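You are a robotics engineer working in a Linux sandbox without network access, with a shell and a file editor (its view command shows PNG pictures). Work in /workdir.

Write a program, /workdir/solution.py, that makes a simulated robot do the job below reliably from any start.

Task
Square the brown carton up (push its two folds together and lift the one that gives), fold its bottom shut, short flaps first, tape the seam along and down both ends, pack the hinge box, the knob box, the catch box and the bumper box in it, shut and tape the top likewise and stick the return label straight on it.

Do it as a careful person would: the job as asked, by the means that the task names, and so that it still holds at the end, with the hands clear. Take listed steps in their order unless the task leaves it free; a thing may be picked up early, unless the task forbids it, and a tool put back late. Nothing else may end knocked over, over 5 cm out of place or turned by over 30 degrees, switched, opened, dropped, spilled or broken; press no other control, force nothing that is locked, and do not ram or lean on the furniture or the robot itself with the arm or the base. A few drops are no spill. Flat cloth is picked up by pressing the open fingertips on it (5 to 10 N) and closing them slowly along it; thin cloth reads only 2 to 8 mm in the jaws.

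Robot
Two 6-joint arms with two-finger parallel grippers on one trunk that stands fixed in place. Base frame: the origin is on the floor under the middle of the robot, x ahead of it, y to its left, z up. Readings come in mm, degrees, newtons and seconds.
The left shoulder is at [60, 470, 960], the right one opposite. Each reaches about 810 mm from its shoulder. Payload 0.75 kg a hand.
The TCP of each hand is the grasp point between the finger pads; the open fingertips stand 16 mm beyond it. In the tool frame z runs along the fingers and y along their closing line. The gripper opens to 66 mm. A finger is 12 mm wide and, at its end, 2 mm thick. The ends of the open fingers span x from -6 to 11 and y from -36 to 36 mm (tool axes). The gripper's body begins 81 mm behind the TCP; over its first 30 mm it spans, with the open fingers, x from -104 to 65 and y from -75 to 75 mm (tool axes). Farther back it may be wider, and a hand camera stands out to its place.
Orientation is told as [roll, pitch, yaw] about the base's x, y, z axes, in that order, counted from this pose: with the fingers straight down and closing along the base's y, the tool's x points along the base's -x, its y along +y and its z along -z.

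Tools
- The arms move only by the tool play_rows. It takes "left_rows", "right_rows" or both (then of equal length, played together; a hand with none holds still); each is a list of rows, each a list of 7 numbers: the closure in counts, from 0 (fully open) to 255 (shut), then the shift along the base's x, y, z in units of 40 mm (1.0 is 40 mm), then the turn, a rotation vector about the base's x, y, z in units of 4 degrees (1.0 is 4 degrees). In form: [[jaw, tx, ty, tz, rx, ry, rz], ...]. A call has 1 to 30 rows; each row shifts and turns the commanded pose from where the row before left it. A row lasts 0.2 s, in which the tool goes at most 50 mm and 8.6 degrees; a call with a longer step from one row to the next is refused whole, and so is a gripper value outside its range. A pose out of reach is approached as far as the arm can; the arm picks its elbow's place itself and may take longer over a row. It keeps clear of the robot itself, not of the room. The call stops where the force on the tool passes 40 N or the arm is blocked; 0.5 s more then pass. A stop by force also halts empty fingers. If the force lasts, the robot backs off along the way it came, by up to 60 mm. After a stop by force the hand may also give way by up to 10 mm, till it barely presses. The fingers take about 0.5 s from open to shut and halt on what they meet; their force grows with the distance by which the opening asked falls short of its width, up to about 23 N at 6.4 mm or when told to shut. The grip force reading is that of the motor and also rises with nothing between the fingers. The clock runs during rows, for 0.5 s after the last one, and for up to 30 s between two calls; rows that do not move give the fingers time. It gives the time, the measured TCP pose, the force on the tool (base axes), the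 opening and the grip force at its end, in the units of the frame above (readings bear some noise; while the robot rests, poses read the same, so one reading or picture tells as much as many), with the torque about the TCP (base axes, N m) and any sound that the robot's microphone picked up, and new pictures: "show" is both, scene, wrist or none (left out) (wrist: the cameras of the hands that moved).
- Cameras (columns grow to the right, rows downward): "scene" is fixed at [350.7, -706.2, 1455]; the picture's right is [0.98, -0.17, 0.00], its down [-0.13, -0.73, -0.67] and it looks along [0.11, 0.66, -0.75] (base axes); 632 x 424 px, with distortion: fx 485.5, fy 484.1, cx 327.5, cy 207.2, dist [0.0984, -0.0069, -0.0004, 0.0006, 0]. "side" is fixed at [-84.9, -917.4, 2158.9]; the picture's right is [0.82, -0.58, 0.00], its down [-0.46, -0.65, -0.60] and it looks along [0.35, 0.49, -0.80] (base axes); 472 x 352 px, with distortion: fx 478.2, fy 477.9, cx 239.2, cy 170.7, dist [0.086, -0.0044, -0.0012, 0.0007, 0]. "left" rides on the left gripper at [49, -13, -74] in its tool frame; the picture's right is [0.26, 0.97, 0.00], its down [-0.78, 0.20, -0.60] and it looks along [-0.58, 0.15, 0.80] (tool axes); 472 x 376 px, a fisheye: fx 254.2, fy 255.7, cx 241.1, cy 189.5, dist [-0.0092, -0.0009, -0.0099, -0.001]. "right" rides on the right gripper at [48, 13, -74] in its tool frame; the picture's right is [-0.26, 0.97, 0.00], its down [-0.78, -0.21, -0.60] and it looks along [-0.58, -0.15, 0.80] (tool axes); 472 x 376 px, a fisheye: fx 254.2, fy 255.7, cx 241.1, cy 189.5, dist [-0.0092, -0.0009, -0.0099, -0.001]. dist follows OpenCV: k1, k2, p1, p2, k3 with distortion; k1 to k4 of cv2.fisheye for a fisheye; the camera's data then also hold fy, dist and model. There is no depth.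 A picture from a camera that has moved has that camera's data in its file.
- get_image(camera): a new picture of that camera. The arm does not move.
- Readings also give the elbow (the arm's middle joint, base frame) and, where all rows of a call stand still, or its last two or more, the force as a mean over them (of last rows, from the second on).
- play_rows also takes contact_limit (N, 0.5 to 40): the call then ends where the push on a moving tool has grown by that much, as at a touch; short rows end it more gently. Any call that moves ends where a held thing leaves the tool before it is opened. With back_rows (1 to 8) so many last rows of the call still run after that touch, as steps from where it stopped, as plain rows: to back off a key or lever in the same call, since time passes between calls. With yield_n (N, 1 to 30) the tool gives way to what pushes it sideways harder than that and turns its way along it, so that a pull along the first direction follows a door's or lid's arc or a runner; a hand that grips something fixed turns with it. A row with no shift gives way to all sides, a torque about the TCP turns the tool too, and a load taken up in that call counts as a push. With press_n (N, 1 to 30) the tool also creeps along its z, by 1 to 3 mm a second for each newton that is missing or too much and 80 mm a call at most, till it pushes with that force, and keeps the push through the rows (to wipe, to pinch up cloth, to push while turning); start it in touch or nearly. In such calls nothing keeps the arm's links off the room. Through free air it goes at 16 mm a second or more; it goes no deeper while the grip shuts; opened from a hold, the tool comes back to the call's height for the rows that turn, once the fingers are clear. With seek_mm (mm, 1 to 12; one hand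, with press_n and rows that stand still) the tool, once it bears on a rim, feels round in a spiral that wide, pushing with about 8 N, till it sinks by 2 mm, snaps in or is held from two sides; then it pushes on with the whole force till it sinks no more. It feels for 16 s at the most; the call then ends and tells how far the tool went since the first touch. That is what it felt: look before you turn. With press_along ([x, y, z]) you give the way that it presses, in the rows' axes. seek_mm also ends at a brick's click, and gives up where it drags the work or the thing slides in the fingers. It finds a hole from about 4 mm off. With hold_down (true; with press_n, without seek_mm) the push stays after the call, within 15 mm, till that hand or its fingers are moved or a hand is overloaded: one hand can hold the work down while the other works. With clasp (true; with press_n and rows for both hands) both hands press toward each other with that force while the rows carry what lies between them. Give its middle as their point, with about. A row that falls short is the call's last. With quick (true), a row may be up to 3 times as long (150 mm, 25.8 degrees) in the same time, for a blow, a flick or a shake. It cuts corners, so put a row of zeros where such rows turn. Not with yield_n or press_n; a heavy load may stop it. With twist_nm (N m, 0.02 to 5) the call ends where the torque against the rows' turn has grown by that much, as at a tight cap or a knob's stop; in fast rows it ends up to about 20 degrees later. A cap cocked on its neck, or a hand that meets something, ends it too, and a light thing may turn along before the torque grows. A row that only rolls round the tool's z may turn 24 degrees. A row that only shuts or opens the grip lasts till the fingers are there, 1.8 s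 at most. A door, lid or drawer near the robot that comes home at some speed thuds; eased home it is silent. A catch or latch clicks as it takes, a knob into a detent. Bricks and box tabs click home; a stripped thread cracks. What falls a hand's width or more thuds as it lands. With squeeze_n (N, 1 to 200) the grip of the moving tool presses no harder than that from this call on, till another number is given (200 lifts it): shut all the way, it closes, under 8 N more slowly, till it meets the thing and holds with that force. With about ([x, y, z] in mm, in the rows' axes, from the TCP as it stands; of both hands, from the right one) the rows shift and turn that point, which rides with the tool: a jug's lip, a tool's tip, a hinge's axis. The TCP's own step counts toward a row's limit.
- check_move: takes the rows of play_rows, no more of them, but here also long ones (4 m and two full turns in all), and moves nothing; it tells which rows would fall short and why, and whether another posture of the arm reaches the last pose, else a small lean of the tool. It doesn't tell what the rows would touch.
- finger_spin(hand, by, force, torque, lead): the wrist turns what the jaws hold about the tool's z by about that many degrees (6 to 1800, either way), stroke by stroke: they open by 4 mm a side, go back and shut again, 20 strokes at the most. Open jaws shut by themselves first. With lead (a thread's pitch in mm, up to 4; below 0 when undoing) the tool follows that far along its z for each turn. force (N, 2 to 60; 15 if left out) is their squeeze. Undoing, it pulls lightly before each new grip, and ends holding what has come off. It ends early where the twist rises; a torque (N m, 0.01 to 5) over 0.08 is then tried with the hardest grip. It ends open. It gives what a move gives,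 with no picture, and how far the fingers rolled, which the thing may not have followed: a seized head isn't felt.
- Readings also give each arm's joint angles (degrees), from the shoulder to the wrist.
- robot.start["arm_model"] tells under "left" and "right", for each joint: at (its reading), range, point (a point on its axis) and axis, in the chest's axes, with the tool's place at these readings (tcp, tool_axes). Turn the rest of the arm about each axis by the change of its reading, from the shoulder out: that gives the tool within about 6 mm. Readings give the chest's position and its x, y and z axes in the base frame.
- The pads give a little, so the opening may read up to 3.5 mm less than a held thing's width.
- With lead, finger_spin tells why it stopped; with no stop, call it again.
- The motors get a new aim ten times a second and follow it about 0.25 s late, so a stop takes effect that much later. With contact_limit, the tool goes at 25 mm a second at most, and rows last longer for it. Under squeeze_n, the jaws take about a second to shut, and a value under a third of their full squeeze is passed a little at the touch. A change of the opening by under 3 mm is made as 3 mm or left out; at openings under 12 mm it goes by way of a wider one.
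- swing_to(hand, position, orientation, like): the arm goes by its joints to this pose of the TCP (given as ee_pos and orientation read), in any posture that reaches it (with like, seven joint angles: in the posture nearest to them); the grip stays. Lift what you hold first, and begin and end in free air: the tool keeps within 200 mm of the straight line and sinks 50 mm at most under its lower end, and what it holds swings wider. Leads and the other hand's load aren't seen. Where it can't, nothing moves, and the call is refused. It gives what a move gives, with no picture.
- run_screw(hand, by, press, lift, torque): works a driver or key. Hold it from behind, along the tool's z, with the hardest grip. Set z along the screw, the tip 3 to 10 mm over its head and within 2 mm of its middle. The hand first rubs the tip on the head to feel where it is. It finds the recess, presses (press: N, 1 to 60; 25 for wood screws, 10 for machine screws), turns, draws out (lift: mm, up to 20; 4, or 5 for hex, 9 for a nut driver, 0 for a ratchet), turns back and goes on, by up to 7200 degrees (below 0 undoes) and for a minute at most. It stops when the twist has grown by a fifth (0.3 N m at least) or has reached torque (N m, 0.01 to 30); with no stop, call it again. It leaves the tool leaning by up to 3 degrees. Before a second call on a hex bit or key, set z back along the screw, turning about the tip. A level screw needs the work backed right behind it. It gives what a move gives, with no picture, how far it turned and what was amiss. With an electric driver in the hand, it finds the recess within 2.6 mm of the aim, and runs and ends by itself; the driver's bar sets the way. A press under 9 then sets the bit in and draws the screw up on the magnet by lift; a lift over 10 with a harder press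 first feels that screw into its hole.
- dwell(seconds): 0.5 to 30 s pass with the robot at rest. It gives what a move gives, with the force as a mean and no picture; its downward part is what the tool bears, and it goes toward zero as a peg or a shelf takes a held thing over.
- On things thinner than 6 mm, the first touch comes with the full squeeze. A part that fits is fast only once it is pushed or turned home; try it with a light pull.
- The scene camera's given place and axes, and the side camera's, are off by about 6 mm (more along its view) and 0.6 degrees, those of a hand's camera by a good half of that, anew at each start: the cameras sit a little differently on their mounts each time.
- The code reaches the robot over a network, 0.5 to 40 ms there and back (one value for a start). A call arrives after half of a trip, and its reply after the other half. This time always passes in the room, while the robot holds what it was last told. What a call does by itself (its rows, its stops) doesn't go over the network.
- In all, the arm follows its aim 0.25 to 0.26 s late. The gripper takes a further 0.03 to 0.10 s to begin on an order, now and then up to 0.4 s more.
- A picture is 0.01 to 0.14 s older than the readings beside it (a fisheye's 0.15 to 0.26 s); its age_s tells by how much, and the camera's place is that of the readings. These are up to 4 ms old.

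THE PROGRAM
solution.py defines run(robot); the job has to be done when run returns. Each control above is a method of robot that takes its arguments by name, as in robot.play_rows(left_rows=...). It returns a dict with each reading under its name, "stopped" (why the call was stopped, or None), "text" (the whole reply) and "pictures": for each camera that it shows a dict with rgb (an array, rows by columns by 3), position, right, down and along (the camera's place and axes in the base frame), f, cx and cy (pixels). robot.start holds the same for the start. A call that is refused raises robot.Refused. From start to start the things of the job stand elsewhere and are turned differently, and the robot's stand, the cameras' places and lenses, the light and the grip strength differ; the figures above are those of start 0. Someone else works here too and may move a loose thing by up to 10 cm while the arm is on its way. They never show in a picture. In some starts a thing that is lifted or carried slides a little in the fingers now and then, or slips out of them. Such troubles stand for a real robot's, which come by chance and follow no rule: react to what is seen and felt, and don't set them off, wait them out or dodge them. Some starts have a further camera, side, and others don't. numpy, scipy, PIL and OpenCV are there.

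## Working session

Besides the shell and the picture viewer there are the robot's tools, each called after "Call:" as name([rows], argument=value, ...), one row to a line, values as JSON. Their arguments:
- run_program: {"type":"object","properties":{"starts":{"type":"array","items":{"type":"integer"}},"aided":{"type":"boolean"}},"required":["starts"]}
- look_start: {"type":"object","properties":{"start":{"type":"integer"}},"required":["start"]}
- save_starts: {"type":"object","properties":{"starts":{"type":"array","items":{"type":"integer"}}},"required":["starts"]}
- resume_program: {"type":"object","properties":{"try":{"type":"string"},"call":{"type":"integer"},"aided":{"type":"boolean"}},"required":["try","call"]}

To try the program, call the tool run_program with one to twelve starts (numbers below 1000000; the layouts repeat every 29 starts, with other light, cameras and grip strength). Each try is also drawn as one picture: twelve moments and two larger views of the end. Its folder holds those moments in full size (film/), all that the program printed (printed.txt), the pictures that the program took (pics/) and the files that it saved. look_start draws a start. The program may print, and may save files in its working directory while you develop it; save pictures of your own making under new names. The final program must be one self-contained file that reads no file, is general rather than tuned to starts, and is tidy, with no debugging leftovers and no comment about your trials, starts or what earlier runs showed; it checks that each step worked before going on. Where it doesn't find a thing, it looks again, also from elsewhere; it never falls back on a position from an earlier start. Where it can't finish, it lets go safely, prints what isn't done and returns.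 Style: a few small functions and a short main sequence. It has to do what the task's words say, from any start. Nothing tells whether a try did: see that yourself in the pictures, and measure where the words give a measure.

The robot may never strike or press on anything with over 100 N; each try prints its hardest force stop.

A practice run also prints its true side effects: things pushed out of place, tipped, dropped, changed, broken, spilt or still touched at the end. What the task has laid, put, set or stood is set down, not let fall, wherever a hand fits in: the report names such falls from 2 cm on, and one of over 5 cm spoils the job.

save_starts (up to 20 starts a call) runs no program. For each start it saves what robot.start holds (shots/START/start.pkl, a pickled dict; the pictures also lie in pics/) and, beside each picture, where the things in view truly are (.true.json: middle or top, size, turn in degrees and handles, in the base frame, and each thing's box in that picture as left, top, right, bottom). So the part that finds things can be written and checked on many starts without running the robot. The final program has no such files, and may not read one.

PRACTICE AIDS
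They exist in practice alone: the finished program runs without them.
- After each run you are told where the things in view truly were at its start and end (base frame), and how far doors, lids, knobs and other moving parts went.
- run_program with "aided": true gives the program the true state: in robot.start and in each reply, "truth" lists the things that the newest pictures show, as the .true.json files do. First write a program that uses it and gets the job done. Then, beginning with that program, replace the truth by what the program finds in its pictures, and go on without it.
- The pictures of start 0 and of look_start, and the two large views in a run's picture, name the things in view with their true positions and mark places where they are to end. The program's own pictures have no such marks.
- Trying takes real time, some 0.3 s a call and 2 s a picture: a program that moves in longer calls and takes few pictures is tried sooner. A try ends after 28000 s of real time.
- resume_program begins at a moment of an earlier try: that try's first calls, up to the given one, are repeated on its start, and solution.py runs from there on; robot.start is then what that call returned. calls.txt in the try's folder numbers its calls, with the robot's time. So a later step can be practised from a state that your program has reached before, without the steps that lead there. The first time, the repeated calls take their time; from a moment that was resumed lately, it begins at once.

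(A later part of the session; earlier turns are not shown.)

```bash
cd /workdir; cat s/5boxes.py s/6carton.py
```

```text
# ---------------------------------------------------------------- carrying boxes

def grasp(box, flip, tilt, lean=0.0, ahead=0.0, floor=0.0):
    """The hand astride a box, which it takes across its width near the top, with the fingers tilted along its length."""
    way, height = heading(box.yaw + flip), max(box.size[2] - 17, 7 + 0.3 * abs(lean))
    return at_tip(box.at(0, 0, floor + height) + (ahead + 14 * sin(tilt)) * way, turn(way, lean) @ tool(box.yaw + flip, tilt))


def raised(pose, by):
    return (pose[0] + by * UP, *pose[1:])


def drawn_back(pose, by):
    return (pose[0] - by * pose[1][:, 2], *pose[1:])


def merit(hand, pose, things):
    """How easy a pose is for the arm, and how clear of the table and the things."""
    points = cloud(*pose)
    return 2 * min(slack(hand.name, *pose), 10) + min(clearance(points, things), points[:len(BODY), 2].min() - TABLE, 12)


def free_places(job, name):
    """The best free places for a box on the left part of the table, with their worth."""
    box = job.boxes[name]
    others = [F.moved(0, 0, F.size + (0, 30, 0)) for F in job.things(box)]

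    def worth(F):
        points = F.moved(0, 0, F.size + (0, 10, 0)).footprint()
        least = points[:, 1].min()
        wish = 2 * min(least - 130, 0) + 0.03 * min(least, 230) - 0.01 * F.c[0] + 3 * abs(F.u[1])
        return 2 * min(clearance(points, others), 8) + 2 * min(job.inside(points[[0, 4, -5, -1]]) - 8, 0) + wish
    places = [Frame(x, y, yaw, box.size) for x in range(290, 590, 15) for y in range(160, 360, 10) for yaw in (-90, -45, 0)]
    return sorted(((worth(F), F) for F in places), key=lambda place: -place[0])[:40]


def plan_carry(job, name, places):
    """The merit of the left hand's best way to carry a box to one of the places, that place, and the grasps at both ends."""
    hand, box, things = job.left, job.boxes[name], job.things(job.boxes[name])
    holds = [(flip, tilt, lean) for flip in (0, 180) for tilt in (0, 12, 24, 36) for lean in (0, -8, 8)]
    holds = sorted(((merit(hand, grasp(box, *h), things) - 0.1 * h[1] - 0.4 * abs(h[2]), h) for h in holds), key=lambda h: -h[0])[:5]
    plans = [(first + worth + merit(hand, grasp(F, flip, *h[1:]), things), F, grasp(box, *h), grasp(F, flip, *h[1:]))
             for first, h in holds for worth, F in places for flip in (0, 180)]
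    return max(plans, key=lambda plan: plan[0])


def hover(job, hand, pose, floor):
    """Brings the hand to where its camera sees what it would grasp at this pose, and gives that picture."""
    job.fly({hand: (*within_reach(hand.name, *above(*drawn_back(pose, 135), 75)), OPEN)}, floor)
    return job.look(hand.name)


def search(job, finder):
    """Looks for a thing that isn't where it was."""
    for aside in (0, 60):
        found = finder(job.look_round(aside))
        if found:
            job.park(*job.hands)
            return found
    raise Failed("a thing is no longer to be found")


def holding(hand, width):
    return width - 7 < hand.width < width + 4


def pick_box(job, hand, name, pose_for, floor):
    """Looks at a box from above its grasp, and takes it. False if it lies elsewhere or wasn't caught."""
    before = job.boxes[name]
    box = find_box(name, hover(job, hand, pose_for(before), floor), before)
    job.boxes[name] = box or search(job, lambda views: find_box(name, views))
    if not box or np.linalg.norm(box.c - before.c) > 25 or abs(wrap(box.yaw - before.yaw, 0, 180)) > 15 or any(box.size != before.size):
        return False
    pose = pose_for(Frame(*box.pose[:2], wrap(box.yaw, before.yaw, 180), box.size))
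    job.settle({hand: within_reach(hand.name, *raised(pose, 45))})
    job.move({hand: pose}, speed=70)
    job.grip(hand, SHUT)
    if not holding(hand, box.size[1]):
        job.grip(hand, OPEN)
    job.move({hand: within_reach(hand.name, *raised(pose, 65))}, speed=100)
    return holding(hand, box.size[1])


def carry(job, name, places):
    """The left hand takes a box to one of the places, which a function gives."""
    hand = job.left
    job.park(job.right)
    for _ in range(8):
        before = job.boxes[name]
        _, place, taken, put = plan_carry(job, name, places())
        follow = lambda F: (F.at(*before.of(taken[0])), turn(UP, F.yaw - before.yaw) @ taken[1])
        if slack("left", *taken) < 6:
            draw_nearer(job, name)
        elif pick_box(job, hand, name, follow, 90 + job.carton.size[2]):
            job.fly({hand: within_reach(hand.name, *raised(put, 55))}, 105)
            if holding(hand, before.size[1]):
                job.move({hand: raised(put, -1)}, speed=70)
                job.grip(hand, OPEN)
                job.move({hand: within_reach(hand.name, *raised(put, 50))})
                job.boxes[name] = place
                return
    raise Failed(f"the {name} box could not be moved")


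def pressing(hand, track):
    """The hand's easiest way along a track for its shut fingertips."""
    ways = [[at_tip(p, tool(bearing(p - SHOULDER[hand.name]), tilt), SHUT) for p in track] for tilt in (0, 12, 24, 36, 44)]
    return max(ways, key=lambda way: min(ease(hand.name, way), 12))


def drag(job, tracks):
    """Presses one hand or both on a thing, and slides it over the table along their tracks."""
    ways = {h: pressing(h, track) for h, track in tracks.items()}
    job.park(*set(job.hands) - set(ways))
    job.fly({h: raised(way[0], 35) for h, way in ways.items()}, 110)
    job.move({h: raised(way[0], 1) for h, way in ways.items()}, speed=80)
    job.move(ways, speed=60, rest=2, press_n=6, press_along=[0, 0, -1])
    job.settle({h: raised(way[-1], 45) for h, way in ways.items()})


def draw_nearer(job, name):
    """Slides a box along a free way towards the left arm."""
    box = job.boxes[name]
    after = lambda by: Frame(*(box.pose + by), box.size)
    room = lambda by: min(clearance(after(k * by).footprint(), job.things(box)) for k in (0.3, 0.6, 1, 1.2))
    by = max((90 * heading(a) for a in range(60, 220, 10)), key=lambda by: min(room(by), 15) + min(job.inside([box.c + by]), 70)
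             - 0.2 * np.linalg.norm(box.c + by - SHOULDER["left"]))
    track = box.at(0, 0, box.size[2]) + np.outer((0, 1), by)
    drag(job, {max(job.hands, key=lambda h: ease(h.name, pressing(h, track))): track})
    job.park(*job.hands)
    job.fly({job.left: gaze(box.c + by, 380, bearing(box.c + by - SHOULDER["left"]), 30)})
    job.boxes[name] = find_box(name, job.look("left"), after(by)) or search(job, lambda views: find_box(name, views))


def make_room(job):
    """Moves the boxes that lie where the carton is handled to the left, the easiest first."""
    for _ in BOXES:
        names = [name for name, box in job.boxes.items() if box.footprint()[:, 1].min() < 120]
        if names:
            name = max(names, key=lambda n: plan_carry(job, n, free_places(job, n))[0] + 0.02 * job.boxes[n].c[1])
            carry(job, name, lambda: free_places(job, name))


# ---------------------------------------------------------------- squaring the carton

def wedging(F, lean, w=-137, z=0):
    """The shut left fingers at the flat carton's near edge, where the lower layer stands out a little."""
    return at_tip(F.at(-60, w, z), tool(F.yaw + 90, 43, 90) @ turn((0, 1, 0), -lean), SHUT)


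def lifting(F, twist, tilt, roll):
    """The right hand's lower finger beside the right fold, against it, on the arc that this fold makes, and away again."""
    arc = [(33 + 142 * cos(a), 2 + 142 * sin(a)) for a in (0, 12, 25, 40, 55, 70, 85, 100, 115, 125, 135)]
    return [at_tip(F.at(s, -62, z), tool(F.yaw + 180 - twist, tilt, roll), OPEN, aside=-33) for s, z in [(201, 0), *arc, (15, 168), (115, 180)]]


def plan_square(job, F):
    """The merit of squaring the carton at this place, and the best lean of the left hand and way of the right."""
    things = job.things(job.carton)
    left = max((merit(job.left, wedging(F, lean, -125, 0), things) - 0.1 * abs(lean - 15), lean) for lean in (10, 20, 30))
    ways = [(lifting(F, twist, tilt, roll), 0.1 * abs(twist - 20) + 0.2 * abs(tilt - 40)) for twist in (20, 40, 0) for tilt in (40, 32) for roll in (90, -90)]
    right = max(((min(merit(job.right, way[0], things), 12 + 2 * ease("right", way[:12:5])) - cost, way) for way, cost in ways), key=lambda w: w[0])
    room = gap(F.moved(-25, 5, F.size + (50, 10, 0)), things)
    firm = job.inside([F.at(-60, -137, 0), F.at(201, -62, 0)])
    behind = max(632, job.table[..., 0].min() + 385) - F.footprint()[:, 0].max()
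    return min(left[0], right[0], 15 + room, 10 + firm, 25 + behind), left[1], right[1]


def turning(A, B):
    return [[A.towards(B, k).at(s, w, 10) for k in np.linspace(0, 1, 4)] for s, w in ((-155, -45), (140, 0))]


def plan_slide(job, goal):
    """The merit of the best place to which the right hand slides the flat carton before both turn it to the goal, and that place."""
    F, things = job.carton, job.things(job.carton)

    def worth(via):
        room = min(gap(a.towards(b, k), things) for a, b in ((F, via), (via, goal)) for k in (0.3, 0.5, 0.7, 0.9))
        return min(room, 15) + 3 * min(ease("left", pressing(job.left, turning(via, goal)[0][:1])), 4) - 5 * (via is not F)
    vias = [Frame(*goal.at(s, w, 0)[:2], F.yaw, F.size) for s in (-50, -25, 0, 25) for w in (-50, -25, 0)]
    return max(((worth(via), via) for via in [F] + vias), key=lambda plan: plan[0])


def see_flat(job, near):
    job.fly({job.right: (*gaze(near.c, 360, bearing(near.c - SHOULDER["right"]), 10), OPEN)})
    job.carton = find_flat(job.look("right", *job.fixed), near) or search(job, find_flat)


def bring_round(job):
    """Slides and turns the flat carton to where both hands can work on it."""
    places = [Frame(x, y, yaw, job.carton.size) for x in range(430, 500, 15) for y in range(-300, -50, 25) for yaw in (-102, -110, -118)]
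    best, goal = max(((min(plan_square(job, F)[0], 25) - 0.01 * np.linalg.norm(F.pose - (450, -170, -105)), F) for F in places), key=lambda p: p[0])
    for tries in range(7):
        F = job.carton
        if plan_square(job, F)[0] > best - 6 - 2 * tries:
            return
        via = plan_slide(job, goal)[1]
        if np.linalg.norm(via.c - F.c) > 15:
            drag(job, {job.right: [F.at(0, 0, 11), via.at(0, 0, 11)]})
        else:
            via = goal
            drag(job, dict(zip(job.hands, turning(F, goal))))
            job.park(job.left)
        see_flat(job, via)
    raise Failed("the flat carton could not be brought within reach")


def touch(job, poses):
    """How much higher than reckoned each hand meets the table at its pose."""
    job.settle({h: raised(pose, 7) for h, pose in poses.items()}, 80)
    job.move({h: h.aim for h in poses}, rest=9, press_n=3, press_along=[0, 0, -1])
    heights = {h: h.pose[0][2] - pose[0][2] for h, pose in poses.items()}
    job.settle({h: raised(pose, heights[h] + 12) for h, pose in poses.items()}, 80)
    return heights


def square(job):
    """The left hand holds the lower layer down, while the right pushes the other fold towards it and lifts that till the creases have set."""
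    left, right = job.hands
    _, lean, way = plan_square(job, job.carton)
    job.fly({left: raised(wedging(job.carton, lean), 130), right: raised(way[0], 130)}, 110)
    before, F = job.carton, find_flat(job.look("left", "right"), job.carton)
    if not F or np.linalg.norm(F.pose - before.pose) > 15:
        raise Failed("the flat carton has moved")
    job.carton, (_, lean, way) = F, plan_square(job, F)
    heights = touch(job, {left: wedging(F, lean), right: way[0]})
    way, edge = [raised(pose, heights[right]) for pose in way], lambda w, z: wedging(F, lean, w, heights[left] + z)
    job.move({left: edge(-137, 6), right: raised(way[0], 4)}, speed=40, rest=1)
    tell(job, 'lev', F); say('   heights', fm(heights.values(), 1))
    job.move({left: edge(-114, 6)}, speed=40, rest=1)
    tell(job, 'in', F, 'l')
    job.move({left: pushing("left", edge(-114, 3.5), 2 * F.v - 10 * UP)}, speed=20, rest=2)
    tell(job, 'pressed %.1f' % (left.tip()[2] - TABLE - heights[left]), F, 'l')
    if not 1.2 < left.tip()[2] - TABLE - heights[left] < 6.5:
        raise Failed("the left fingers missed the carton's lower layer")
    job.move({right: [raised(way[0], 1), *way[1:4]]}, speed=45, rest=1)
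    tell(job, '25', F)
    job.carton = F.moved(-75, 10, (227, 254, 157))
    job.move({right: way[4:12]}, speed=100)
    job.wait(12)
    tell(job, '135', F)
    job.move({right: way[12:]})
    job.move({left: [edge(-118, 12), edge(-150, 30), edge(-160, 120)]})
    tell(job, 'off', F)
```

```bash
cd /workdir; cat s/7flaps.py s/8tape.py d/dev.py d/hooks.py; cat e/a8.py
```

```text
# ---------------------------------------------------------------- standing the carton up

def find_lying(views, near, end):
    """The squared carton on its front wall, with its far end this far from the middle of its walls."""
    fit = find(lambda x, y, yaw, angle: lying_carton(x, y, yaw, angle, end), ["card"], (*near.pose, 90), views, 130, range(-40, 41, 10), (8,))
    if sure(fit, 0.75, 40) and abs(fit.values[3] - 90) < 15:
        return Frame(*fit.values[:3], (227, 254, 157))


def find_upright(views, near, top, *states):
    """The standing carton, whose upper flaps (near, far, both ends) are about as in one of the states."""
    fit = max((find(upright_carton, ["card"], (*near.pose, 0, top, *state), views, 130, range(-40, 41, 10), (1.5, 1, 10, 10, 10), tries=1)
               for state in states), key=lambda fit: fit.score)
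    if sure(fit, 0.7, 40):
        F = Frame(*fit.values[:2], fit.values[2] + fit.values[3] / 2, (227, 157, top))
        F.flaps = fit.values[5:]
        return F


def view_carton(job, height):
    """Pictures of the carton from its left end and from its near side."""
    point = job.carton.at(0, 0, height - 60)
    job.fly({job.left: (*gaze(point, 370, -50, 35), OPEN), job.right: (*gaze(point, 370, 45, 28), OPEN)}, height + 40)
    return job.look("left", "right", *job.fixed)


def see_upright(job, top, *states):
    for _ in range(2):
        found = find_upright(view_carton(job, top + 76), job.carton, top, *states)
        if found:
            job.carton = found
            return found
        job.carton = job.carton.towards(job.spot, 1)
    raise Failed("the carton is not seen standing")


def work_spot(job):
    """Where both hands reach all of the standing carton, with room behind it to lay it down."""
    def worth(F):
        room, firm = gap(F.moved(0, 25, (250, 220, 0)), job.things(job.carton)), job.inside([F.at(-113, -78, 0)])
        return min(room, 10) + min(firm + 15, 0) - 0.1 * np.linalg.norm(F.pose - (400, -95, -45)) - 0.3 * max(np.linalg.norm(F.c - SHOULDER["left"]) - 705, 0)
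    return max((Frame(x, y, -45, (227, 157, 0)) for x in range(350, 451, 10) for y in range(-175, -60, 10)), key=worth)


def swinging(A, B, twist, dip, length):
    """The right hand takes the lying carton by its upper near flap, lets it hang, and stands it at B; it then is that long under the fingers."""
    def at(share, w, z, down, jaw=SHUT):
        F = A.towards(B, share)
        return F.at(5, w, z), turn(F.u, -down) @ tool(F.yaw + 90 + twist, 90, -90), jaw
    hang, before = np.hypot(length, 150), at(0, -112, 160, dip, OPEN)
    return [drawn_back(before, 55), before, at(0, -110, 180, dip), at(0, -98, 210, dip + 5), at(0, -75, min(250, hang + 10), dip + 18),
            at(0.15, -45, hang + 14, 60), at(0.55, -20, hang + 24, 68), at(1, -8, hang + 24, 76), at(1, -8, hang - 2, 76),
            at(1, 28, (hang + length) / 2 + 2, 76), at(1, 66, length - 2, 76)]


def plan_stand(A, B, length):
    ways = [(swinging(A, B, twist, dip, length), 0.2 * abs(dip - 25) + 0.1 * abs(twist - 10)) for twist in range(-20, 31, 10) for dip in (20, 30, 40)]
    return max(ways, key=lambda way: min(ease("right", way[0]), 15) - way[1])[0]


def stand_up(job, end):
    """Stands the lying carton on its far end, which is this far from the middle of its walls."""
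    hand, length = job.right, 111 + end
    job.carton = find_lying(view_carton(job, 157), job.carton, end)
    way = plan_stand(job.carton, job.spot, length)
    job.park(job.left)
    job.fly({hand: way[0]}, 175)
    job.move({hand: way[1]}, speed=80)
    job.move({hand: way[2]}, speed=40, rest=2)
    tell(job, 'pinched', job.carton, 'r')
    job.move({hand: way[3:8]}, speed=110)
    job.move({hand: way[8:]}, speed=70)
    job.grip(hand, jaw_for(33))
    job.settle({hand: drawn_back(hand.aim, 55)})
    job.carton = job.spot


# ---------------------------------------------------------------- folding the flaps

def fold_short_flaps(job, top, squeeze, seconds):
    """Each hand pushes a short flap over, and then squeezes it against its wall between the fingers till the crease has set."""
    F, ends = job.carton, dict(zip(job.hands, (-1, 1)))
    axes = {h: max((tool(F.yaw + 90 + 90 * end, 20, roll) for roll in (90, -90)), key=lambda R: -abs(joints(h.name, F.at(110 * end, 0, top), R)[5]))
            for h, end in ends.items()}

    def at(h, inwards, up, width=66):
        return at_tip(F.at(ends[h] * (109 - inwards), 0, top - 4 + up), axes[h], jaw_for(width), aside=width / 2)
    both = lambda *points: {h: [at(h, *p) for p in points] for h in ends}
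    job.fly({h: at(h, -35, 55) for h in ends}, top + 95)
    job.move(both((-3, 55), (16, 52), (37, 41), (48, 20), (49, 3), (45, -15), (40, -35, 62)), speed=70)
    tell(job, 'over', F)
    job.move(both(*squeeze), speed=40, rest=3, squeeze_n=6)
    job.wait(seconds)
    tell(job, 'held', F)
    job.settle(both((38, -35), (42, -15), (42, 5), (22, 38), (-35, 60)), 100)
    job.move({h: h.aim for h in ends}, rest=1, squeeze_n=200)


def on_flap(F, hand, angle, radius, force=0.0):
    """The shut fingertips on the outside of the far (left hand) or near (right hand) long flap, bent in by an angle."""
    side, R = (1, tool(F.yaw - 45, 45)) if hand.name == "left" else (-1, tool(F.yaw + 90, 38))
    along, into = cos(angle) * UP - side * sin(angle) * F.v, -sin(angle) * UP - side * cos(angle) * F.v
    return pushing(hand.name, at_tip(F.at(0, side * 76.5, F.size[2]) + radius * along - 4 * into, R, SHUT), force * into)


def fold_long_flaps(job, top):
    """Both hands push the long flaps over together, and hold them down till the creases have set."""
    F = job.carton
    both = lambda *points: {h: [on_flap(F, h, *p) for p in points] for h in job.hands}
    job.fly({h: on_flap(F, h, -20, 66) for h in job.hands}, top + 95)
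    job.move(both((0, 60, 0), (10, 60, 4), (25, 60, 6), (45, 58, 6.5), (65, 54, 7), (80, 48, 8), (91, 48, 8)), speed=60)
    job.wait(7)
    tell(job, 'held', F)
    job.settle(both((80, 50, 5), (60, 56), (40, 66), (25, 95)), 100)


# ---------------------------------------------------------------- taping

def gun_grasp(gun, raised_by=0.0, tilt=8.0, clear=0.0):
    """The right hand on the tape gun's handle, which is raised by an angle while the gun's nose stays in its place on the table."""
    return gun.at(150 - 245 * cos(raised_by), -17, 31 + 245 * sin(raised_by) - 29 * sin(raised_by) ** 2 + clear), tool(gun.yaw, tilt)


def take_gun(job):
    """Takes the gun by its handle, and eases the grip for a moment so that it hangs straight down."""
    hand = job.right
    job.gun = find_gun(hover(job, hand, gun_grasp(job.gun), job.carton.size[2] + 70), job.gun)
    pose = gun_grasp(job.gun)
    job.settle({hand: raised(pose, 50)})
    job.move({hand: pose}, speed=80)
    job.grip(hand, SHUT)
    tell(job, 'gun', None, 'r')
    job.move({hand: [(pose[0] + 120 * UP + 30 * job.gun.u, pose[1]), raised(pose, 300), (vec(400, -420, 1150), tool(job.carton.yaw + 90, 45))]}, speed=120, spin=30)
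    job.grip(hand, SHUT, rest=12, squeeze_n=6)
    job.grip(hand, SHUT, rest=5, squeeze_n=200)


def gun_axes(F, pitch):
    """The gun's axes when it hangs along the seam, with its handle leaning ahead by pitch."""
    return turn(F.v, pitch) @ np.column_stack([-UP, -F.u, F.v])


# ================================================================ dev only
import builtins, json, pickle, io, base64, zlib, time, sys
np.set_printoptions(precision=0, suppress=True, linewidth=200)
def say(*a):
    with open('log.txt', 'a') as f: builtins.print(*a, file=f)
print = lambda *a: (say(*a), builtins.print(*a))
def fm(v, d=0): return ','.join(f'{x:.{d}f}' for x in v)
CALLS, NOW, KNOWN, LAST, RESUME = [0], {}, {}, {}, None
def take_truth(r):
    if 'truth' in r:
        NOW.clear(); NOW.update({t['name'].replace('brown carton ', ''): t for t in r['truth']}); KNOWN.update(NOW)
class Spy:
    def __init__(s, robot): s._r = robot; s.start = robot.start; s.Refused = robot.Refused; take_truth(robot.start)
    def __getattr__(s, n):
        f = getattr(s._r, n)
        def g(**k):
            r = f(**k); CALLS[0] += 1; take_truth(r); LAST.update(r)
            fr = sys._getframe(1); where = []
            while fr and len(where) < 3:
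                c = fr.f_code
                if c.co_filename == g.__code__.co_filename and c.co_name not in ('move', 'look', '<listcomp>', 'w', 'fly', 'shift', 'grip', 'wait', '<lambda>', '_checked', 'settle'): where.append(f'{c.co_name}:{fr.f_lineno - c.co_firstlineno}')
                fr = fr.f_back
            if r.get('stopped'): say(f'  #{CALLS[0]} STOP', where[:2], str(r['stopped'])[:130])
            extra = {key: str(r[key])[:200] for key in r if not key.startswith(('left_', 'right_', 'chest', 'left joints', 'right joints', 'stop')) and key not in ('taken', 'text', 'time_s', 'truth', 'pictures')}
            if extra: say(f'  #{CALLS[0]}', where[0], extra)
            if 'out of reach' in r.get('text', '') and n == 'play_rows': say('  REACH', where[:2], r['left_joint angles'], r['right_joint angles'])
            rig = LAST.get('rig')
            with open('truth.jsonl', 'a') as fh:
                fh.write(json.dumps({'call': CALLS[0], 'fn': n, 'where': where, 'cam': k.get('camera'), 'hands': [a[0] for a in k if a.endswith('_rows')], 'stopped': r.get('stopped'), 'heard': r.get('heard'), 'truth': r.get('truth'),
                    **({'cal': rig.calibration.errors[:2, 6:].tolist(), 'target': [h.target[0].tolist() for h in rig.hands]} if rig else {}),
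                    **{a: r[a] for a in r if a.endswith(('ee_pos', 'orientation', 'angles', 'force', 'width', 'torque', 'time_s'))}}) + '\n')
            return r
        return g
class Pk(pickle.Pickler):
    def persistent_id(s, o):
        if isinstance(o, Spy): return 'robot'
        if isinstance(o, type) and globals().get(o.__name__) is o and o.__module__ == Frame.__module__: return o.__name__
def dumps(o):
    b = io.BytesIO(); Pk(b, 4).dump(o); return zlib.compress(b.getvalue(), 1)
def loads(b, robot=None):
    u = type('U', (pickle.Unpickler,), {'persistent_load': lambda s, n: robot if n == 'robot' else globals()[n]})
    return u(io.BytesIO(zlib.decompress(b))).load()
View.__getstate__ = lambda s: {k: v for k, v in s.__dict__.items() if k != 'rgb'}
View.__setstate__ = lambda s, d: (s.__dict__.update(d), setattr(s, 'rgb', np.float32(d['data']['rgb'])))[0]
def mark(rig, tag):
    first, rig.first = rig.first, []
    open(f'ck_{CALLS[0]}.bin', 'wb').write(dumps((rig, CALLS[0], KNOWN))); rig.first = first
    say(f'[{tag}] #{CALLS[0]} t={LAST.get("time_s", 0):.0f}', state())
def state(T=None):
    T = NOW if T is None else T; s = ''
    for n in sorted(T):
        t = T[n]
        if 'now' in t and abs(t['now']) > 1.5 and n != 'back wall' and not (n == 'right wall' and 'left wall' in T): s += ' ' + ''.join(w[0] for w in n.replace('back', 'K').split()) + f"={t['now']:.0f}"
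    for n in ('brown carton', 'inside'):
        if n in T: t = T[n]; s += f" {n[-6:]}:{fm(t.get('centre', t.get('top')))} y{t['yaw']:.0f}" + (f" t{t['tilt']}" if t.get('tilt') else '')
    return s
def begin(robot):
    spy = Spy(robot)
    if RESUME:
        rig, CALLS[0], known = loads(base64.b64decode(RESUME), spy); KNOWN.update({**known, **NOW})
    else: rig = globals().get('Job', Rig)(spy)
    LAST['rig'] = rig
    return rig
def watch(*names):
    for name in names:
        def wrapper(f, name=name):
            def w(rig, *a, **k):
                try: return f(rig, *a, **k)
                except Failed as e: say('  FAILED', name, e); raise
                finally: mark(rig, name + ''.join(' ' + x for x in a if isinstance(x, str)))
            return w
        if name in globals(): globals()[name] = wrapper(globals()[name])
def _flat():
    t = KNOWN['back wall']; u = unit(np.cross(UP, t['axis'])); u *= -np.sign(u[1]); c = vec(*t['centre']) - 75 * u
    return vec(*c[:2], bearing(u))
def _obj(n):
    t = KNOWN.get(n); return t and vec(*t.get('centre', t.get('top'))[:2], t['yaw'])
FINDS = [0]
_find = find
def find(*a, **k):
    f = _find(*a, **k); LAST['fit'] = f
    return f
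def hook_find(name, truth):
    if name not in globals(): return
    f = globals()[name]
    def w(*a, **k):
        FINDS[0] += 1; blob = dumps((name, a, k, NOW)); r = f(*a, **k); fit = LAST['fit']
        open(f'find_{CALLS[0]}_{FINDS[0]}.bin', 'wb').write(blob)
        try: t = truth(*a)
        except Exception: t = None
        F = r[0] if isinstance(r, tuple) else r
        d = None if t is None or F is None else F.pose - t
        if d is not None: d[2] = wrap(d[2], 0, 180)
        if F is None or d is None or name not in QUIET or abs(d).max() > 9 or fit.share < 0.8:
            say(f'  #{CALLS[0]}_{FINDS[0]}', name[5:], a[0] if isinstance(a[0], str) else '', F and fm(F.pose), 'err', d is not None and fm(d), '%.2f/%d' % (fit.share, fit.agreed), fm(fit.values[3:]))
        return r
    globals()[name] = w
QUIET = {'find_box', 'find_gun'}
hook_find('find_flat', lambda *a: _flat())
hook_find('find_box', lambda n, *a: _obj(n + ' box'))
hook_find('find_gun', lambda *a: _obj('blue tape gun'))
hook_find('find_feeder', lambda *a: Frame(*_obj('return label')).moved(0, 26).pose)
def tell(job, tag, F=None, hands='lr'):
    s = f'   {tag} #{CALLS[0]}'
    for h in job.hands:
        if h.name[0] in hands:
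            o = (lambda p: F.of(p)) if F else (lambda p: p); z = o(np.zeros(3))
            s += f' {h.name[0]}: tip {fm(o(h.tip()))} e {fm(o(h.pose[0] - h.aim[0]) - z)} F {fm(o(h.force) - z)} w{h.width:.0f} |'
    say(s, state())
def boxes(tag=''):
    say('   ', tag, *[f"{n[0]}:{fm(t['centre'])} y{t['yaw']:.0f}" + (f" t{t['tilt']}" if t['tilt'] else '') for n in BOXES for t in [NOW.get(n + ' box')] if t])
_pick = pick_box
def pick_box(job, hand, name, *a):
    r = _pick(job, hand, name, *a); t = NOW.get(name + ' box')
    say(f'  #{CALLS[0]} pick', hand.name[0], name, r, 'w%.1f' % hand.width, t and ('in tool', fm((vec(*t['centre']) - hand.pose[0]) @ hand.pose[1]), 't', t['tilt'])); return r
watch('survey', 'carry', 'draw_nearer', 'make_room')
def _lying(*a):
    t = KNOWN['brown carton']; return vec(*t['centre'][:2], t['yaw'])
hook_find('find_lying', _lying)
watch('bring_round', 'square', 'stand_up')
def _upright(*a):
    T = NOW
    for p, q in (('left wall', 'right wall'),):
        if p in T and q in T:
            p, q = vec(*T[p]['centre']), vec(*T[q]['centre']); return vec(*((p + q) / 2)[:2], bearing(q - p))
    t = KNOWN['inside']; return vec(*t['top'][:2], t['yaw'])
hook_find('find_upright', _upright)
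watch('fold_short_flaps', 'fold_long_flaps')
from scipy.spatial import cKDTree
def _arm(name, p, R, jaw=0):
    q = joints(name, p, R); e = SHOULDER[name] + 305.9 * (sin(q[1] + 11.3) * heading(q[0]) + cos(q[1] + 11.3) * UP); w = p - 200 * R[:, 2]
    fore = np.array([w + k * (e - w) + 28 * d for k in np.linspace(0, 1, 10) for d in np.r_[np.eye(3), -np.eye(3)]])
    return np.vstack([p + np.vstack([BODY, FINGERS - np.sign(FINGERS[:, 1:2]) * vec(0, 33 * jaw / 255, 0)]) @ R.T, fore])
_move = Rig.move
def _checked(job, paths, *a, **k):
    P = {h: paths.get(h, (*h.aim, h.jaw)) for h in job.hands}; P = {h: [w] if isinstance(w, tuple) else w for h, w in P.items()}; least = (99, 0); sl = (99, 0, 0)
    for i in range(max(map(len, P.values()))):
        W = {h: (*w[min(i, len(w) - 1)], h.jaw)[:3] for h, w in P.items()}
        A, B = (_arm(h.name, *W[h]) for h in job.hands); least = min(least, (int(cKDTree(A).query(B)[0].min()), i))
        sl = min(sl, *((int(slack(h.name, *W[h])), h.name[0], i) for h in paths))
    if least[0] < 18 or sl[0] < 1: say(f'  #{CALLS[0] + 1} !! hands', least, 'slack', sl)
    return _move(job, paths, *a, **k)
Rig.move = _checked
from scipy.optimize import least_squares
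def gun_true(job):
    g = NOW.get('blue tape gun')
    if not g: return None
    c, h = vec(*g['centre']), vec(*g['handles'][0]); y = job.right.pose[1][:, 1] * LAST.get('gy', -1)
    def res(r):
        G = Rotation.from_rotvec(r).as_matrix(); ext = np.abs(G[2]) @ vec(307, 125, 58)
        return np.r_[G @ vec(-93.5, -17.5, 0) - (h - c), 10 * (G[:, 1] - y), np.degrees(np.arccos(G[2, 2])) - g['tilt'], 0.5 * (ext - (g['foot_top_z'][1] - g['foot_top_z'][0]))]
    x = unit(c - h); y0 = unit(y - (y @ x) * x)
    G = Rotation.from_rotvec(least_squares(res, Rotation.from_matrix(np.column_stack([x, y0, np.cross(x, y0)]) @ turn(UP, -10.6)).as_rotvec()).x).as_matrix()
    return c + G @ vec(141.5, -51, 0), G
def gun_tell(job, tag=''):
    LAST['gy'] = np.sign(tool(0, 0)[:, 1] @ vec(0, 1, 0)); g = gun_true(job); F = job.carton
    if not g: return say('   ', tag, 'no gun')
    try: T = _upright(); T = Frame(*T[:2], wrap(T[2], -45, 180))
    except Exception: T = F
    B = np.array([T.u, T.v, UP]); x, z = B @ g[1][:, 0], B @ g[1][:, 2]; p, R = job.right.pose
    say(f'   {tag} #{CALLS[0]} roller', fm(T.of(g[0]) - F.size[2] * UP), 'pitch %.0f side %.0f yaw %.0f' % (np.degrees(np.arctan2(-x[0], -x[2])), np.degrees(np.arcsin(z[2])), np.degrees(np.arctan2(-z[0], z[1]))),
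        'in hand', fm((g[0] - p) @ R), 'F', fm(B @ job.right.force), 'w%.1f' % job.right.width, state().split(' carton')[0], fm(T.pose - F.pose))
watch('take_gun', 'put_gun', 'tape')
def run(robot):
    job = begin(robot); job.park(job.left); take_gun(job); job.look('right', 'scene'); gun_tell(job)
    F = job.carton; R = job.right
    job.settle({R: (F.at(-120, -60, 177 + 270), tool(F.yaw + 90, 45))}); job.look('right', 'scene', 'left'); gun_tell(job)
    job.settle({R: (F.at(230, -20, 177 + 170), turn(F.v, 45) @ tool(F.yaw + 90, 45))}); job.look('right', 'scene'); gun_tell(job)
    job.settle({R: (F.at(380, 0, 177 + 10), turn(F.v, 87) @ tool(F.yaw + 90, 45))}); job.look('right', 'scene'); gun_tell(job)
```

```bash
cd /workdir; ls exp src; grep -n "def " src/lib.py; cat exp/h3.py exp/h4.py; cat exp/h5.py exp/h6.py | head -80
```

```text
exp:
c1.py
e1.py
e2.py
e3.py
e4.py
e5.py
e6.py
e7.py
e8.py
e9.py
f1.py
g1.py
g10.py
g11.py
g2.py
g3.py
g4.py
g5.py
g6.py
g7.py
g8.py
g9.py
h1.py
h10.py
h2.py
h3.py
h4.py
h5.py
h6.py
h7.py
h8.py
h9.py
id.py
p1.py
p2.py
t1.py
t2.py
t3.py

src:
core.py
dev.py
lib.py
lib_old.py
see.py
1:def pick(side,point,az,tilt):
4:def rise(rig,h,z):
9:def square(rig, lean):
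39:def body(rig):
47:def stand_path(A,B,beta,th0,du,end=76):
48:    def at(F,w,z,th,back=0,jaw=SHUT):
55:def stand_plan(A,B):
57:def stand_up(rig,A,B):
65:def upright(rig):
72:def on_flap(hinge,inward,a,r,off=5):
74:def high_finger(point,R,*jaw):
76:def standing(rig):
84:def jaw_for(width): return int(round(255*(1-width/66)))
85:def short_flaps(rig,F,z,hold=10,tilt=20):
95:def long_flaps(rig,F,z,hold=7):
100:    def tell(tag):
113:def hold_flaps(rig,F,z,at=-15,tilt=45):
118:def take_gun(rig,at=-95):
127:def gun_axes(t,phi):
131:    def __init__(s,rig,hand): s.rig,s.hand=rig,hand; s.see()
132:    def see(s):
136:    def way(s,p,G):
138:    def tell(s,tag,F):
146:def tape(rig,F,Z):
161:def rolling(gun,F,Z):
162:    def P(s,z,phi,along=0,down=0,w=0):
167:def put_gun(rig,at=-95):
174:def lay_down(rig,F,to):
176:    def both(*ws): return dict(left=[at_tip(F.at(-111-a,w,z),RL,SHUT) for a,b,w,z in ws],right=[at_tip(F.at(111+b,w,z),RR,SHUT) for a,b,w,z in ws])
184:def stand_path(A,B,beta,th0,du,end=76,far=238):
185:    def at(F,w,z,th,back=0,jaw=SHUT):
192:def stand_plan(A,B,far):
194:def stand_up(rig,A,B,far=238):
202:def upright_frame(rig):
211:def flaps(rig,tag,F=None):
213:def spread(rig,F,z=103,hold=8):
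223:def hold_wall(rig,F,z=103,s=0):
227:def free_wall(rig):
229:def bend_out(rig,F,z=103,hold=6):
238:def bend_back(rig,F,z=103):
245:def boxpose(rig,n):
247:def hold_pose(n,c,az,tilt,off=0,lean=0,floor=0):
249:def back(w,d,*jaw): return (w[0]-d*unit(w[1][:,2]-UP),w[1],*jaw)
250:def tellbox(rig,n,tag,F=None):
252:def grab(rig,h,n,w):
255:def transfer(rig,n,spot,yaw):
263:def pack(rig,n,s,push=None):
def run(robot):
    rig=begin(robot); L,R=rig.left,rig.right
    F=standing(rig); F=Frame(*F.at(3.5,0,0)[:2],F.yaw); Z=179
    A=lambda s,w,z,jaw,az=45,t=50: at_tip(F.at(s,w,Z+z),tool(F.yaw-az,t),jaw)
    def go(*ws,speed=40,**k):
        P=rolling(gun,F,Z); rig.move(right=[P(*w) for w in ws],speed=speed,spin=25,**k); gun.tell('go %s'%(ws[-1],),F); print('    T %.2f'%(vec(*rig.reply['right_ft_torque'])@F.v),R.width); return 'rip' in str(rig.reply.get('heard'))
    rig.move(left=A(65,0,70,OPEN,30),rest=2); L.trim()
    rig.move(left=[A(65,0,30,OPEN,30),A(65,0,0,OPEN),A(65,0,-32,OPEN)],speed=60,show='wrist'); log(rig,'hold','l')
    F=standing(rig); F=Frame(*F.at(3.5,0,0)[:2],F.yaw)
    MEMO['gy']=-np.sign(R.R[:,1]@F.u); gun=Gun(rig,R)
    go((-60,25,0,0,0,-170),(-160,20,-5,0,0,-130),(-160,-20,-8),(-150,-50,-8),speed=120,show='scene'); gun.see(); R.trim()
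    for f in (2,3,4,5,6,7):
        if go((-122,-50,-8,f),(-122,-42,-8,f),(-122,-50,-8,f)): break
    f+=0.5
    go((-122,-30,-8,f)); go((-122,-12,-8,f))
    go((-122,-6,-8,1.5)); go((-122,6,-5,1.5),(-116,14,0,1)); go((-100,12,8,0,10)); go((-80,12,8,0,10),show='scene')
def run(robot):
    rig=begin(robot); L,R=rig.left,rig.right
    F=Frame(*Frame(380,-86,-47).at(3.5,0,0)[:2],-47); Z=179
    A=lambda s,w,z,jaw,az=45,t=50: at_tip(F.at(s,w,Z+z),tool(F.yaw-az,t),jaw)
    def go(*ws,speed=40,**k):
        P=rolling(gun,F,Z); rig.move(right=[P(*w) for w in ws],speed=speed,spin=25,**k); gun.tell('go %s'%(ws[-1],),F); print('    T %.2f'%(vec(*rig.reply['right_ft_torque'])@F.v),R.width); return 'rip' in str(rig.reply.get('heard'))
    snap(rig,'scene'); gun=Gun(rig,R)
    go((-90,12,8,1,10)); go((-80,12,5,2,10)); go((-70,12,5,2,10),show='scene')
    rig.move(left=[A(65,0,22,OPEN),A(40,75,25,SHUT,58,55),A(0,58,20,SHUT,58,55)],speed=80); log(rig,'aside','l')
    rig.move(left=A(0,58,-30,SHUT,58,55),speed=50,show='wrist'); log(rig,'back flap','l')
    for s in (-40,0,40,70): go((s,12,5,2,10))
    snap(rig,'scene')
def run(robot):
    rig=begin(robot); L,R=rig.left,rig.right
    F=Frame(*Frame(380,-86,-47).at(3.5,0,0)[:2],-47); Z=179
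    A=lambda s,w,z,jaw,az=45,t=50: at_tip(F.at(s,w,Z+z),tool(F.yaw-az,t),jaw)
    def go(*ws,speed=40,**k):
        P=rolling(gun,F,Z); rig.move(right=[P(*w) for w in ws],speed=speed,spin=20,**k); gun.tell('go %s'%(ws[-1],),F); print('    T %.2f'%(vec(*rig.reply['right_ft_torque'])@F.v),R.width); return 'rip' in str(rig.reply.get('heard'))
    snap(rig,'scene'); gun=Gun(rig,R)
    go((85,12,20,0,9),(95,12,45,0,8)); go((112,12,50,0,8)); go((126,2,60,0,3)); go((134,-14,87)); go((122,-16,87,-7))
    go((122,-48,87,-7),show='scene'); go((124,-48,60,-2)); go((122,-46,32,-2)); go((190,-20,20),(200,40,10,0,0,-60),speed=70,show='scene')
    rig.move(left=[A(0,58,30,SHUT,58,55),A(-60,110,90,OPEN,40,45)],speed=80); log(rig,'off','l')
    put_gun(rig); snap(rig,'scene')
def run(robot):
    rig=begin(robot); L,R=rig.left,rig.right
    F=Frame(*Frame(380,-86,-47).at(3.5,0,0)[:2],-47); Z=179
    A=lambda s,w,z,jaw,az=45,t=50: at_tip(F.at(s,w,Z+z),tool(F.yaw-az,t),jaw)
    def go(*ws,speed=40,**k):
        P=rolling(gun,F,Z); rig.move(right=[P(*w) for w in ws],speed=speed,spin=20,**k); gun.tell('go %s'%(ws[-1],),F); print('    T %.2f'%(vec(*rig.reply['right_ft_torque'])@F.v),R.width); return 'rip' in str(rig.reply.get('heard'))
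    snap(rig,'scene'); gun=Gun(rig,R)
    go((100,12,8,0,10)); go((112,28,20),(135,20,60),(145,-10,87),show='scene'); R.trim(); gun.see()
    P0=rolling(gun,F,Z); R.aim,R.aim_R=R.p,R.R
    def go(*ws,speed=40,**k):
        rig.move(right=[(lambda p,Rr:(p+4.5*w[3]*F.u,Rr))(*gun.way(F.at(w[0],0,Z+w[1]),gun_axes(F.u,w[2]))) for w in ws],speed=speed,spin=20,**k); gun.tell('go %s'%(ws[-1],),F); print('    T %.2f'%(vec(*rig.reply['right_ft_torque'])@F.v),R.width)
    go((140,-20,87,0)); go((122,-20,87,-7)); go((122,-52,87,-7),show='scene'); go((150,-52,87,0),(170,-20,60,0),(190,50,20,0),speed=50,show='scene')
    rig.move(left=[A(0,58,30,SHUT,58,55),A(-60,110,90,OPEN,40,45)],speed=80); log(rig,'off','l')
    put_gun(rig); lay_down(rig,F,45); snap(rig,'scene')
    c,u=body(rig); print(c,bearing(u))
    rig.move(left=flight(L,(vec(300,170,1080),tool(-45,30)),TABLE+200),speed=200,spin=42)
    stand_up(rig,Frame(*c[:2],bearing(u)),Frame(410,-100,-45),165)
```

```bash
cd /workdir; cat t_g1.py; cat vis.py | head -60; cat mont.py; ls start0/pics; ls runs | tail -5
```

```text
from vis import *
job,_,_=loads(open('runs/081_start16/ck_161.bin','rb').read())
TR={203:(176,-33,177),206:(178,-37,180),210:(181,-33,179),213:(189,-36,169)}; ims=[]
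def held(pose):
    p,R=pose
    def place(x,y,z,swing,pitch):
        G=R@tool(90,45).T@gun_axes(Frame(0,0,0),0)@spun(vec(0,swing,pitch)); return p+G@vec(246+x,-33.3+y,z),G
    return place
for k in TR:
    v=load(f'runs/081_start16/pics/{k}_right.png',job.calibration); pose=job.right.corrected(*v.read); place=held(pose)
    shape=lambda *a:(lambda c,G:c+GUN[:6]@G.T)(*place(*a))
    f=Fit(shape,np.zeros(5),(12,2,6,6,4),[v],[v.shows(['blue'])],(30,20,14,8,5,5))
    c,G=place(*f.values); print(f.values,f.doubt,'%.2f %d'%(f.share,f.agreed),(c-pose[0])@pose[1],TR[k])
    ims.append(draw(v,shape(*f.values),k=1)); ims.append(draw(v,shape(*f.values),k=1,paint=True))
sheet(ims,4)
import glob,json,pickle,time
exec(''.join(open(f).read() for f in sorted(glob.glob('/workdir/s/[0-8]*.py'))))
from geo import loadpic,start
from geo import truth as shot_truth
np.set_printoptions(precision=1,suppress=True,linewidth=200)
CAM={'left':vec(49,-13,-74),'right':vec(48,13,-74)}
CAX={'left':np.array([[.26,.97,0],[-.78,.2,-.6],[-.58,.15,.8]]),'right':np.array([[-.26,.97,0],[-.78,-.21,-.6],[-.58,-.15,.8]])}
def as_view(n,c,cal):
    c={k:(np.array(x) if isinstance(x,list) else x) for k,x in c.items()}; read=None
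    if n in CAM:
        U,_,Vt=np.linalg.svd(np.array([c[k] for k in ('right','down','along')]).T@CAX[n]); R=U@Vt; read=(c['position']-R@CAM[n],R)
    return View(n,c,cal,read)
def load(f,cal): return as_view(f[:-4].split('_')[-1],loadpic(f),cal)
COL=np.uint8([(0,128,128),(30,30,30),(170,120,70),(255,120,0),(255,255,0),(255,0,0),(0,0,255),(0,200,0),(100,130,30),(255,255,255)])
def draw(v,faces,errors=None,paint=False,k=1.5,crop=None):
    im=cv2.resize(COL[v.paint] if paint else np.uint8(v.rgb),None,fx=k,fy=k,interpolation=cv2.INTER_NEAREST if paint else cv2.INTER_CUBIC)
    if faces is not None:
        px=v.pixels(rim(faces),errors).reshape(-1,2)
        for p in px:
            if abs(p).max()<2000: cv2.circle(im,(int((p[0]+.5)*k),int((p[1]+.5)*k)),1 if k>1.2 else 0,(255,0,255),-1)
        if crop:
            c=np.clip(np.median(px,0)*k-crop/2,0,np.maximum(vec(*im.shape[1::-1])-crop,0)).astype(int); im=im[c[1]:c[1]+crop,c[0]:c[0]+crop]
    return im
def sheet(ims,cols,f='v/a.png'):
    h=max(i.shape[0] for i in ims); w=max(i.shape[1] for i in ims); out=np.zeros((h*-(-len(ims)//cols),w*cols,3),np.uint8)
    for n,i in enumerate(ims): out[n//cols*h:n//cols*h+i.shape[0],n%cols*w:n%cols*w+i.shape[1]]=i
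    cv2.imwrite(f,out[:,:,::-1])
def true_flat(T):
    t=T['brown carton back wall']; u=unit(np.cross(UP,t['axis'])); u*=-np.sign(u[1]); c=vec(*t['centre'])-75*u; return vec(*c[:2],bearing(u))
_p=print
exec(open('/workdir/d/dev.py').read()); print=_p; say=_p
np.set_printoptions(precision=1,suppress=True,linewidth=200)
def survey_data(s,run='068'):
    V,K=loads(open(f'/workdir/runs/{run}_start{s}/views.bin','rb').read()); return V,{**shot_truth(s),**K}
import sys,cv2,numpy as np,glob
# mont.py out cols scale files...   (hand pictures are turned upright)
out,cols,sc=sys.argv[1],int(sys.argv[2]),float(sys.argv[3]); fs=sys.argv[4:]
ims=[]
for f in fs:
    im=cv2.imread(f)
    if im is None: continue
    if 'left' in f.split('/')[-1] or 'right' in f.split('/')[-1]: im=cv2.rotate(im,cv2.ROTATE_180)
    im=cv2.resize(im,None,fx=sc,fy=sc,interpolation=cv2.INTER_CUBIC if sc>1 else cv2.INTER_AREA)
    cv2.putText(im,f.split('/')[-1][:-4],(3,14),0,0.5,(0,0,0),3);cv2.putText(im,f.split('/')[-1][:-4],(3,14),0,0.5,(0,255,255),1)
    ims.append(im)
H=max(i.shape[0] for i in ims);W=max(i.shape[1] for i in ims)
ims=[cv2.copyMakeBorder(i,0,H-i.shape[0],0,W-i.shape[1],0) for i in ims]
while len(ims)%cols: ims.append(ims[0]*0)
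cv2.imwrite(out,np.vstack([np.hstack(ims[i:i+cols]) for i in range(0,len(ims),cols)]))
000_left.json
000_left.png
000_right.json
000_right.png
000_scene.json
000_scene.png
000_side.json
000_side.png
077_start16
078_start16
079_start16
080_start16
081_start16
```

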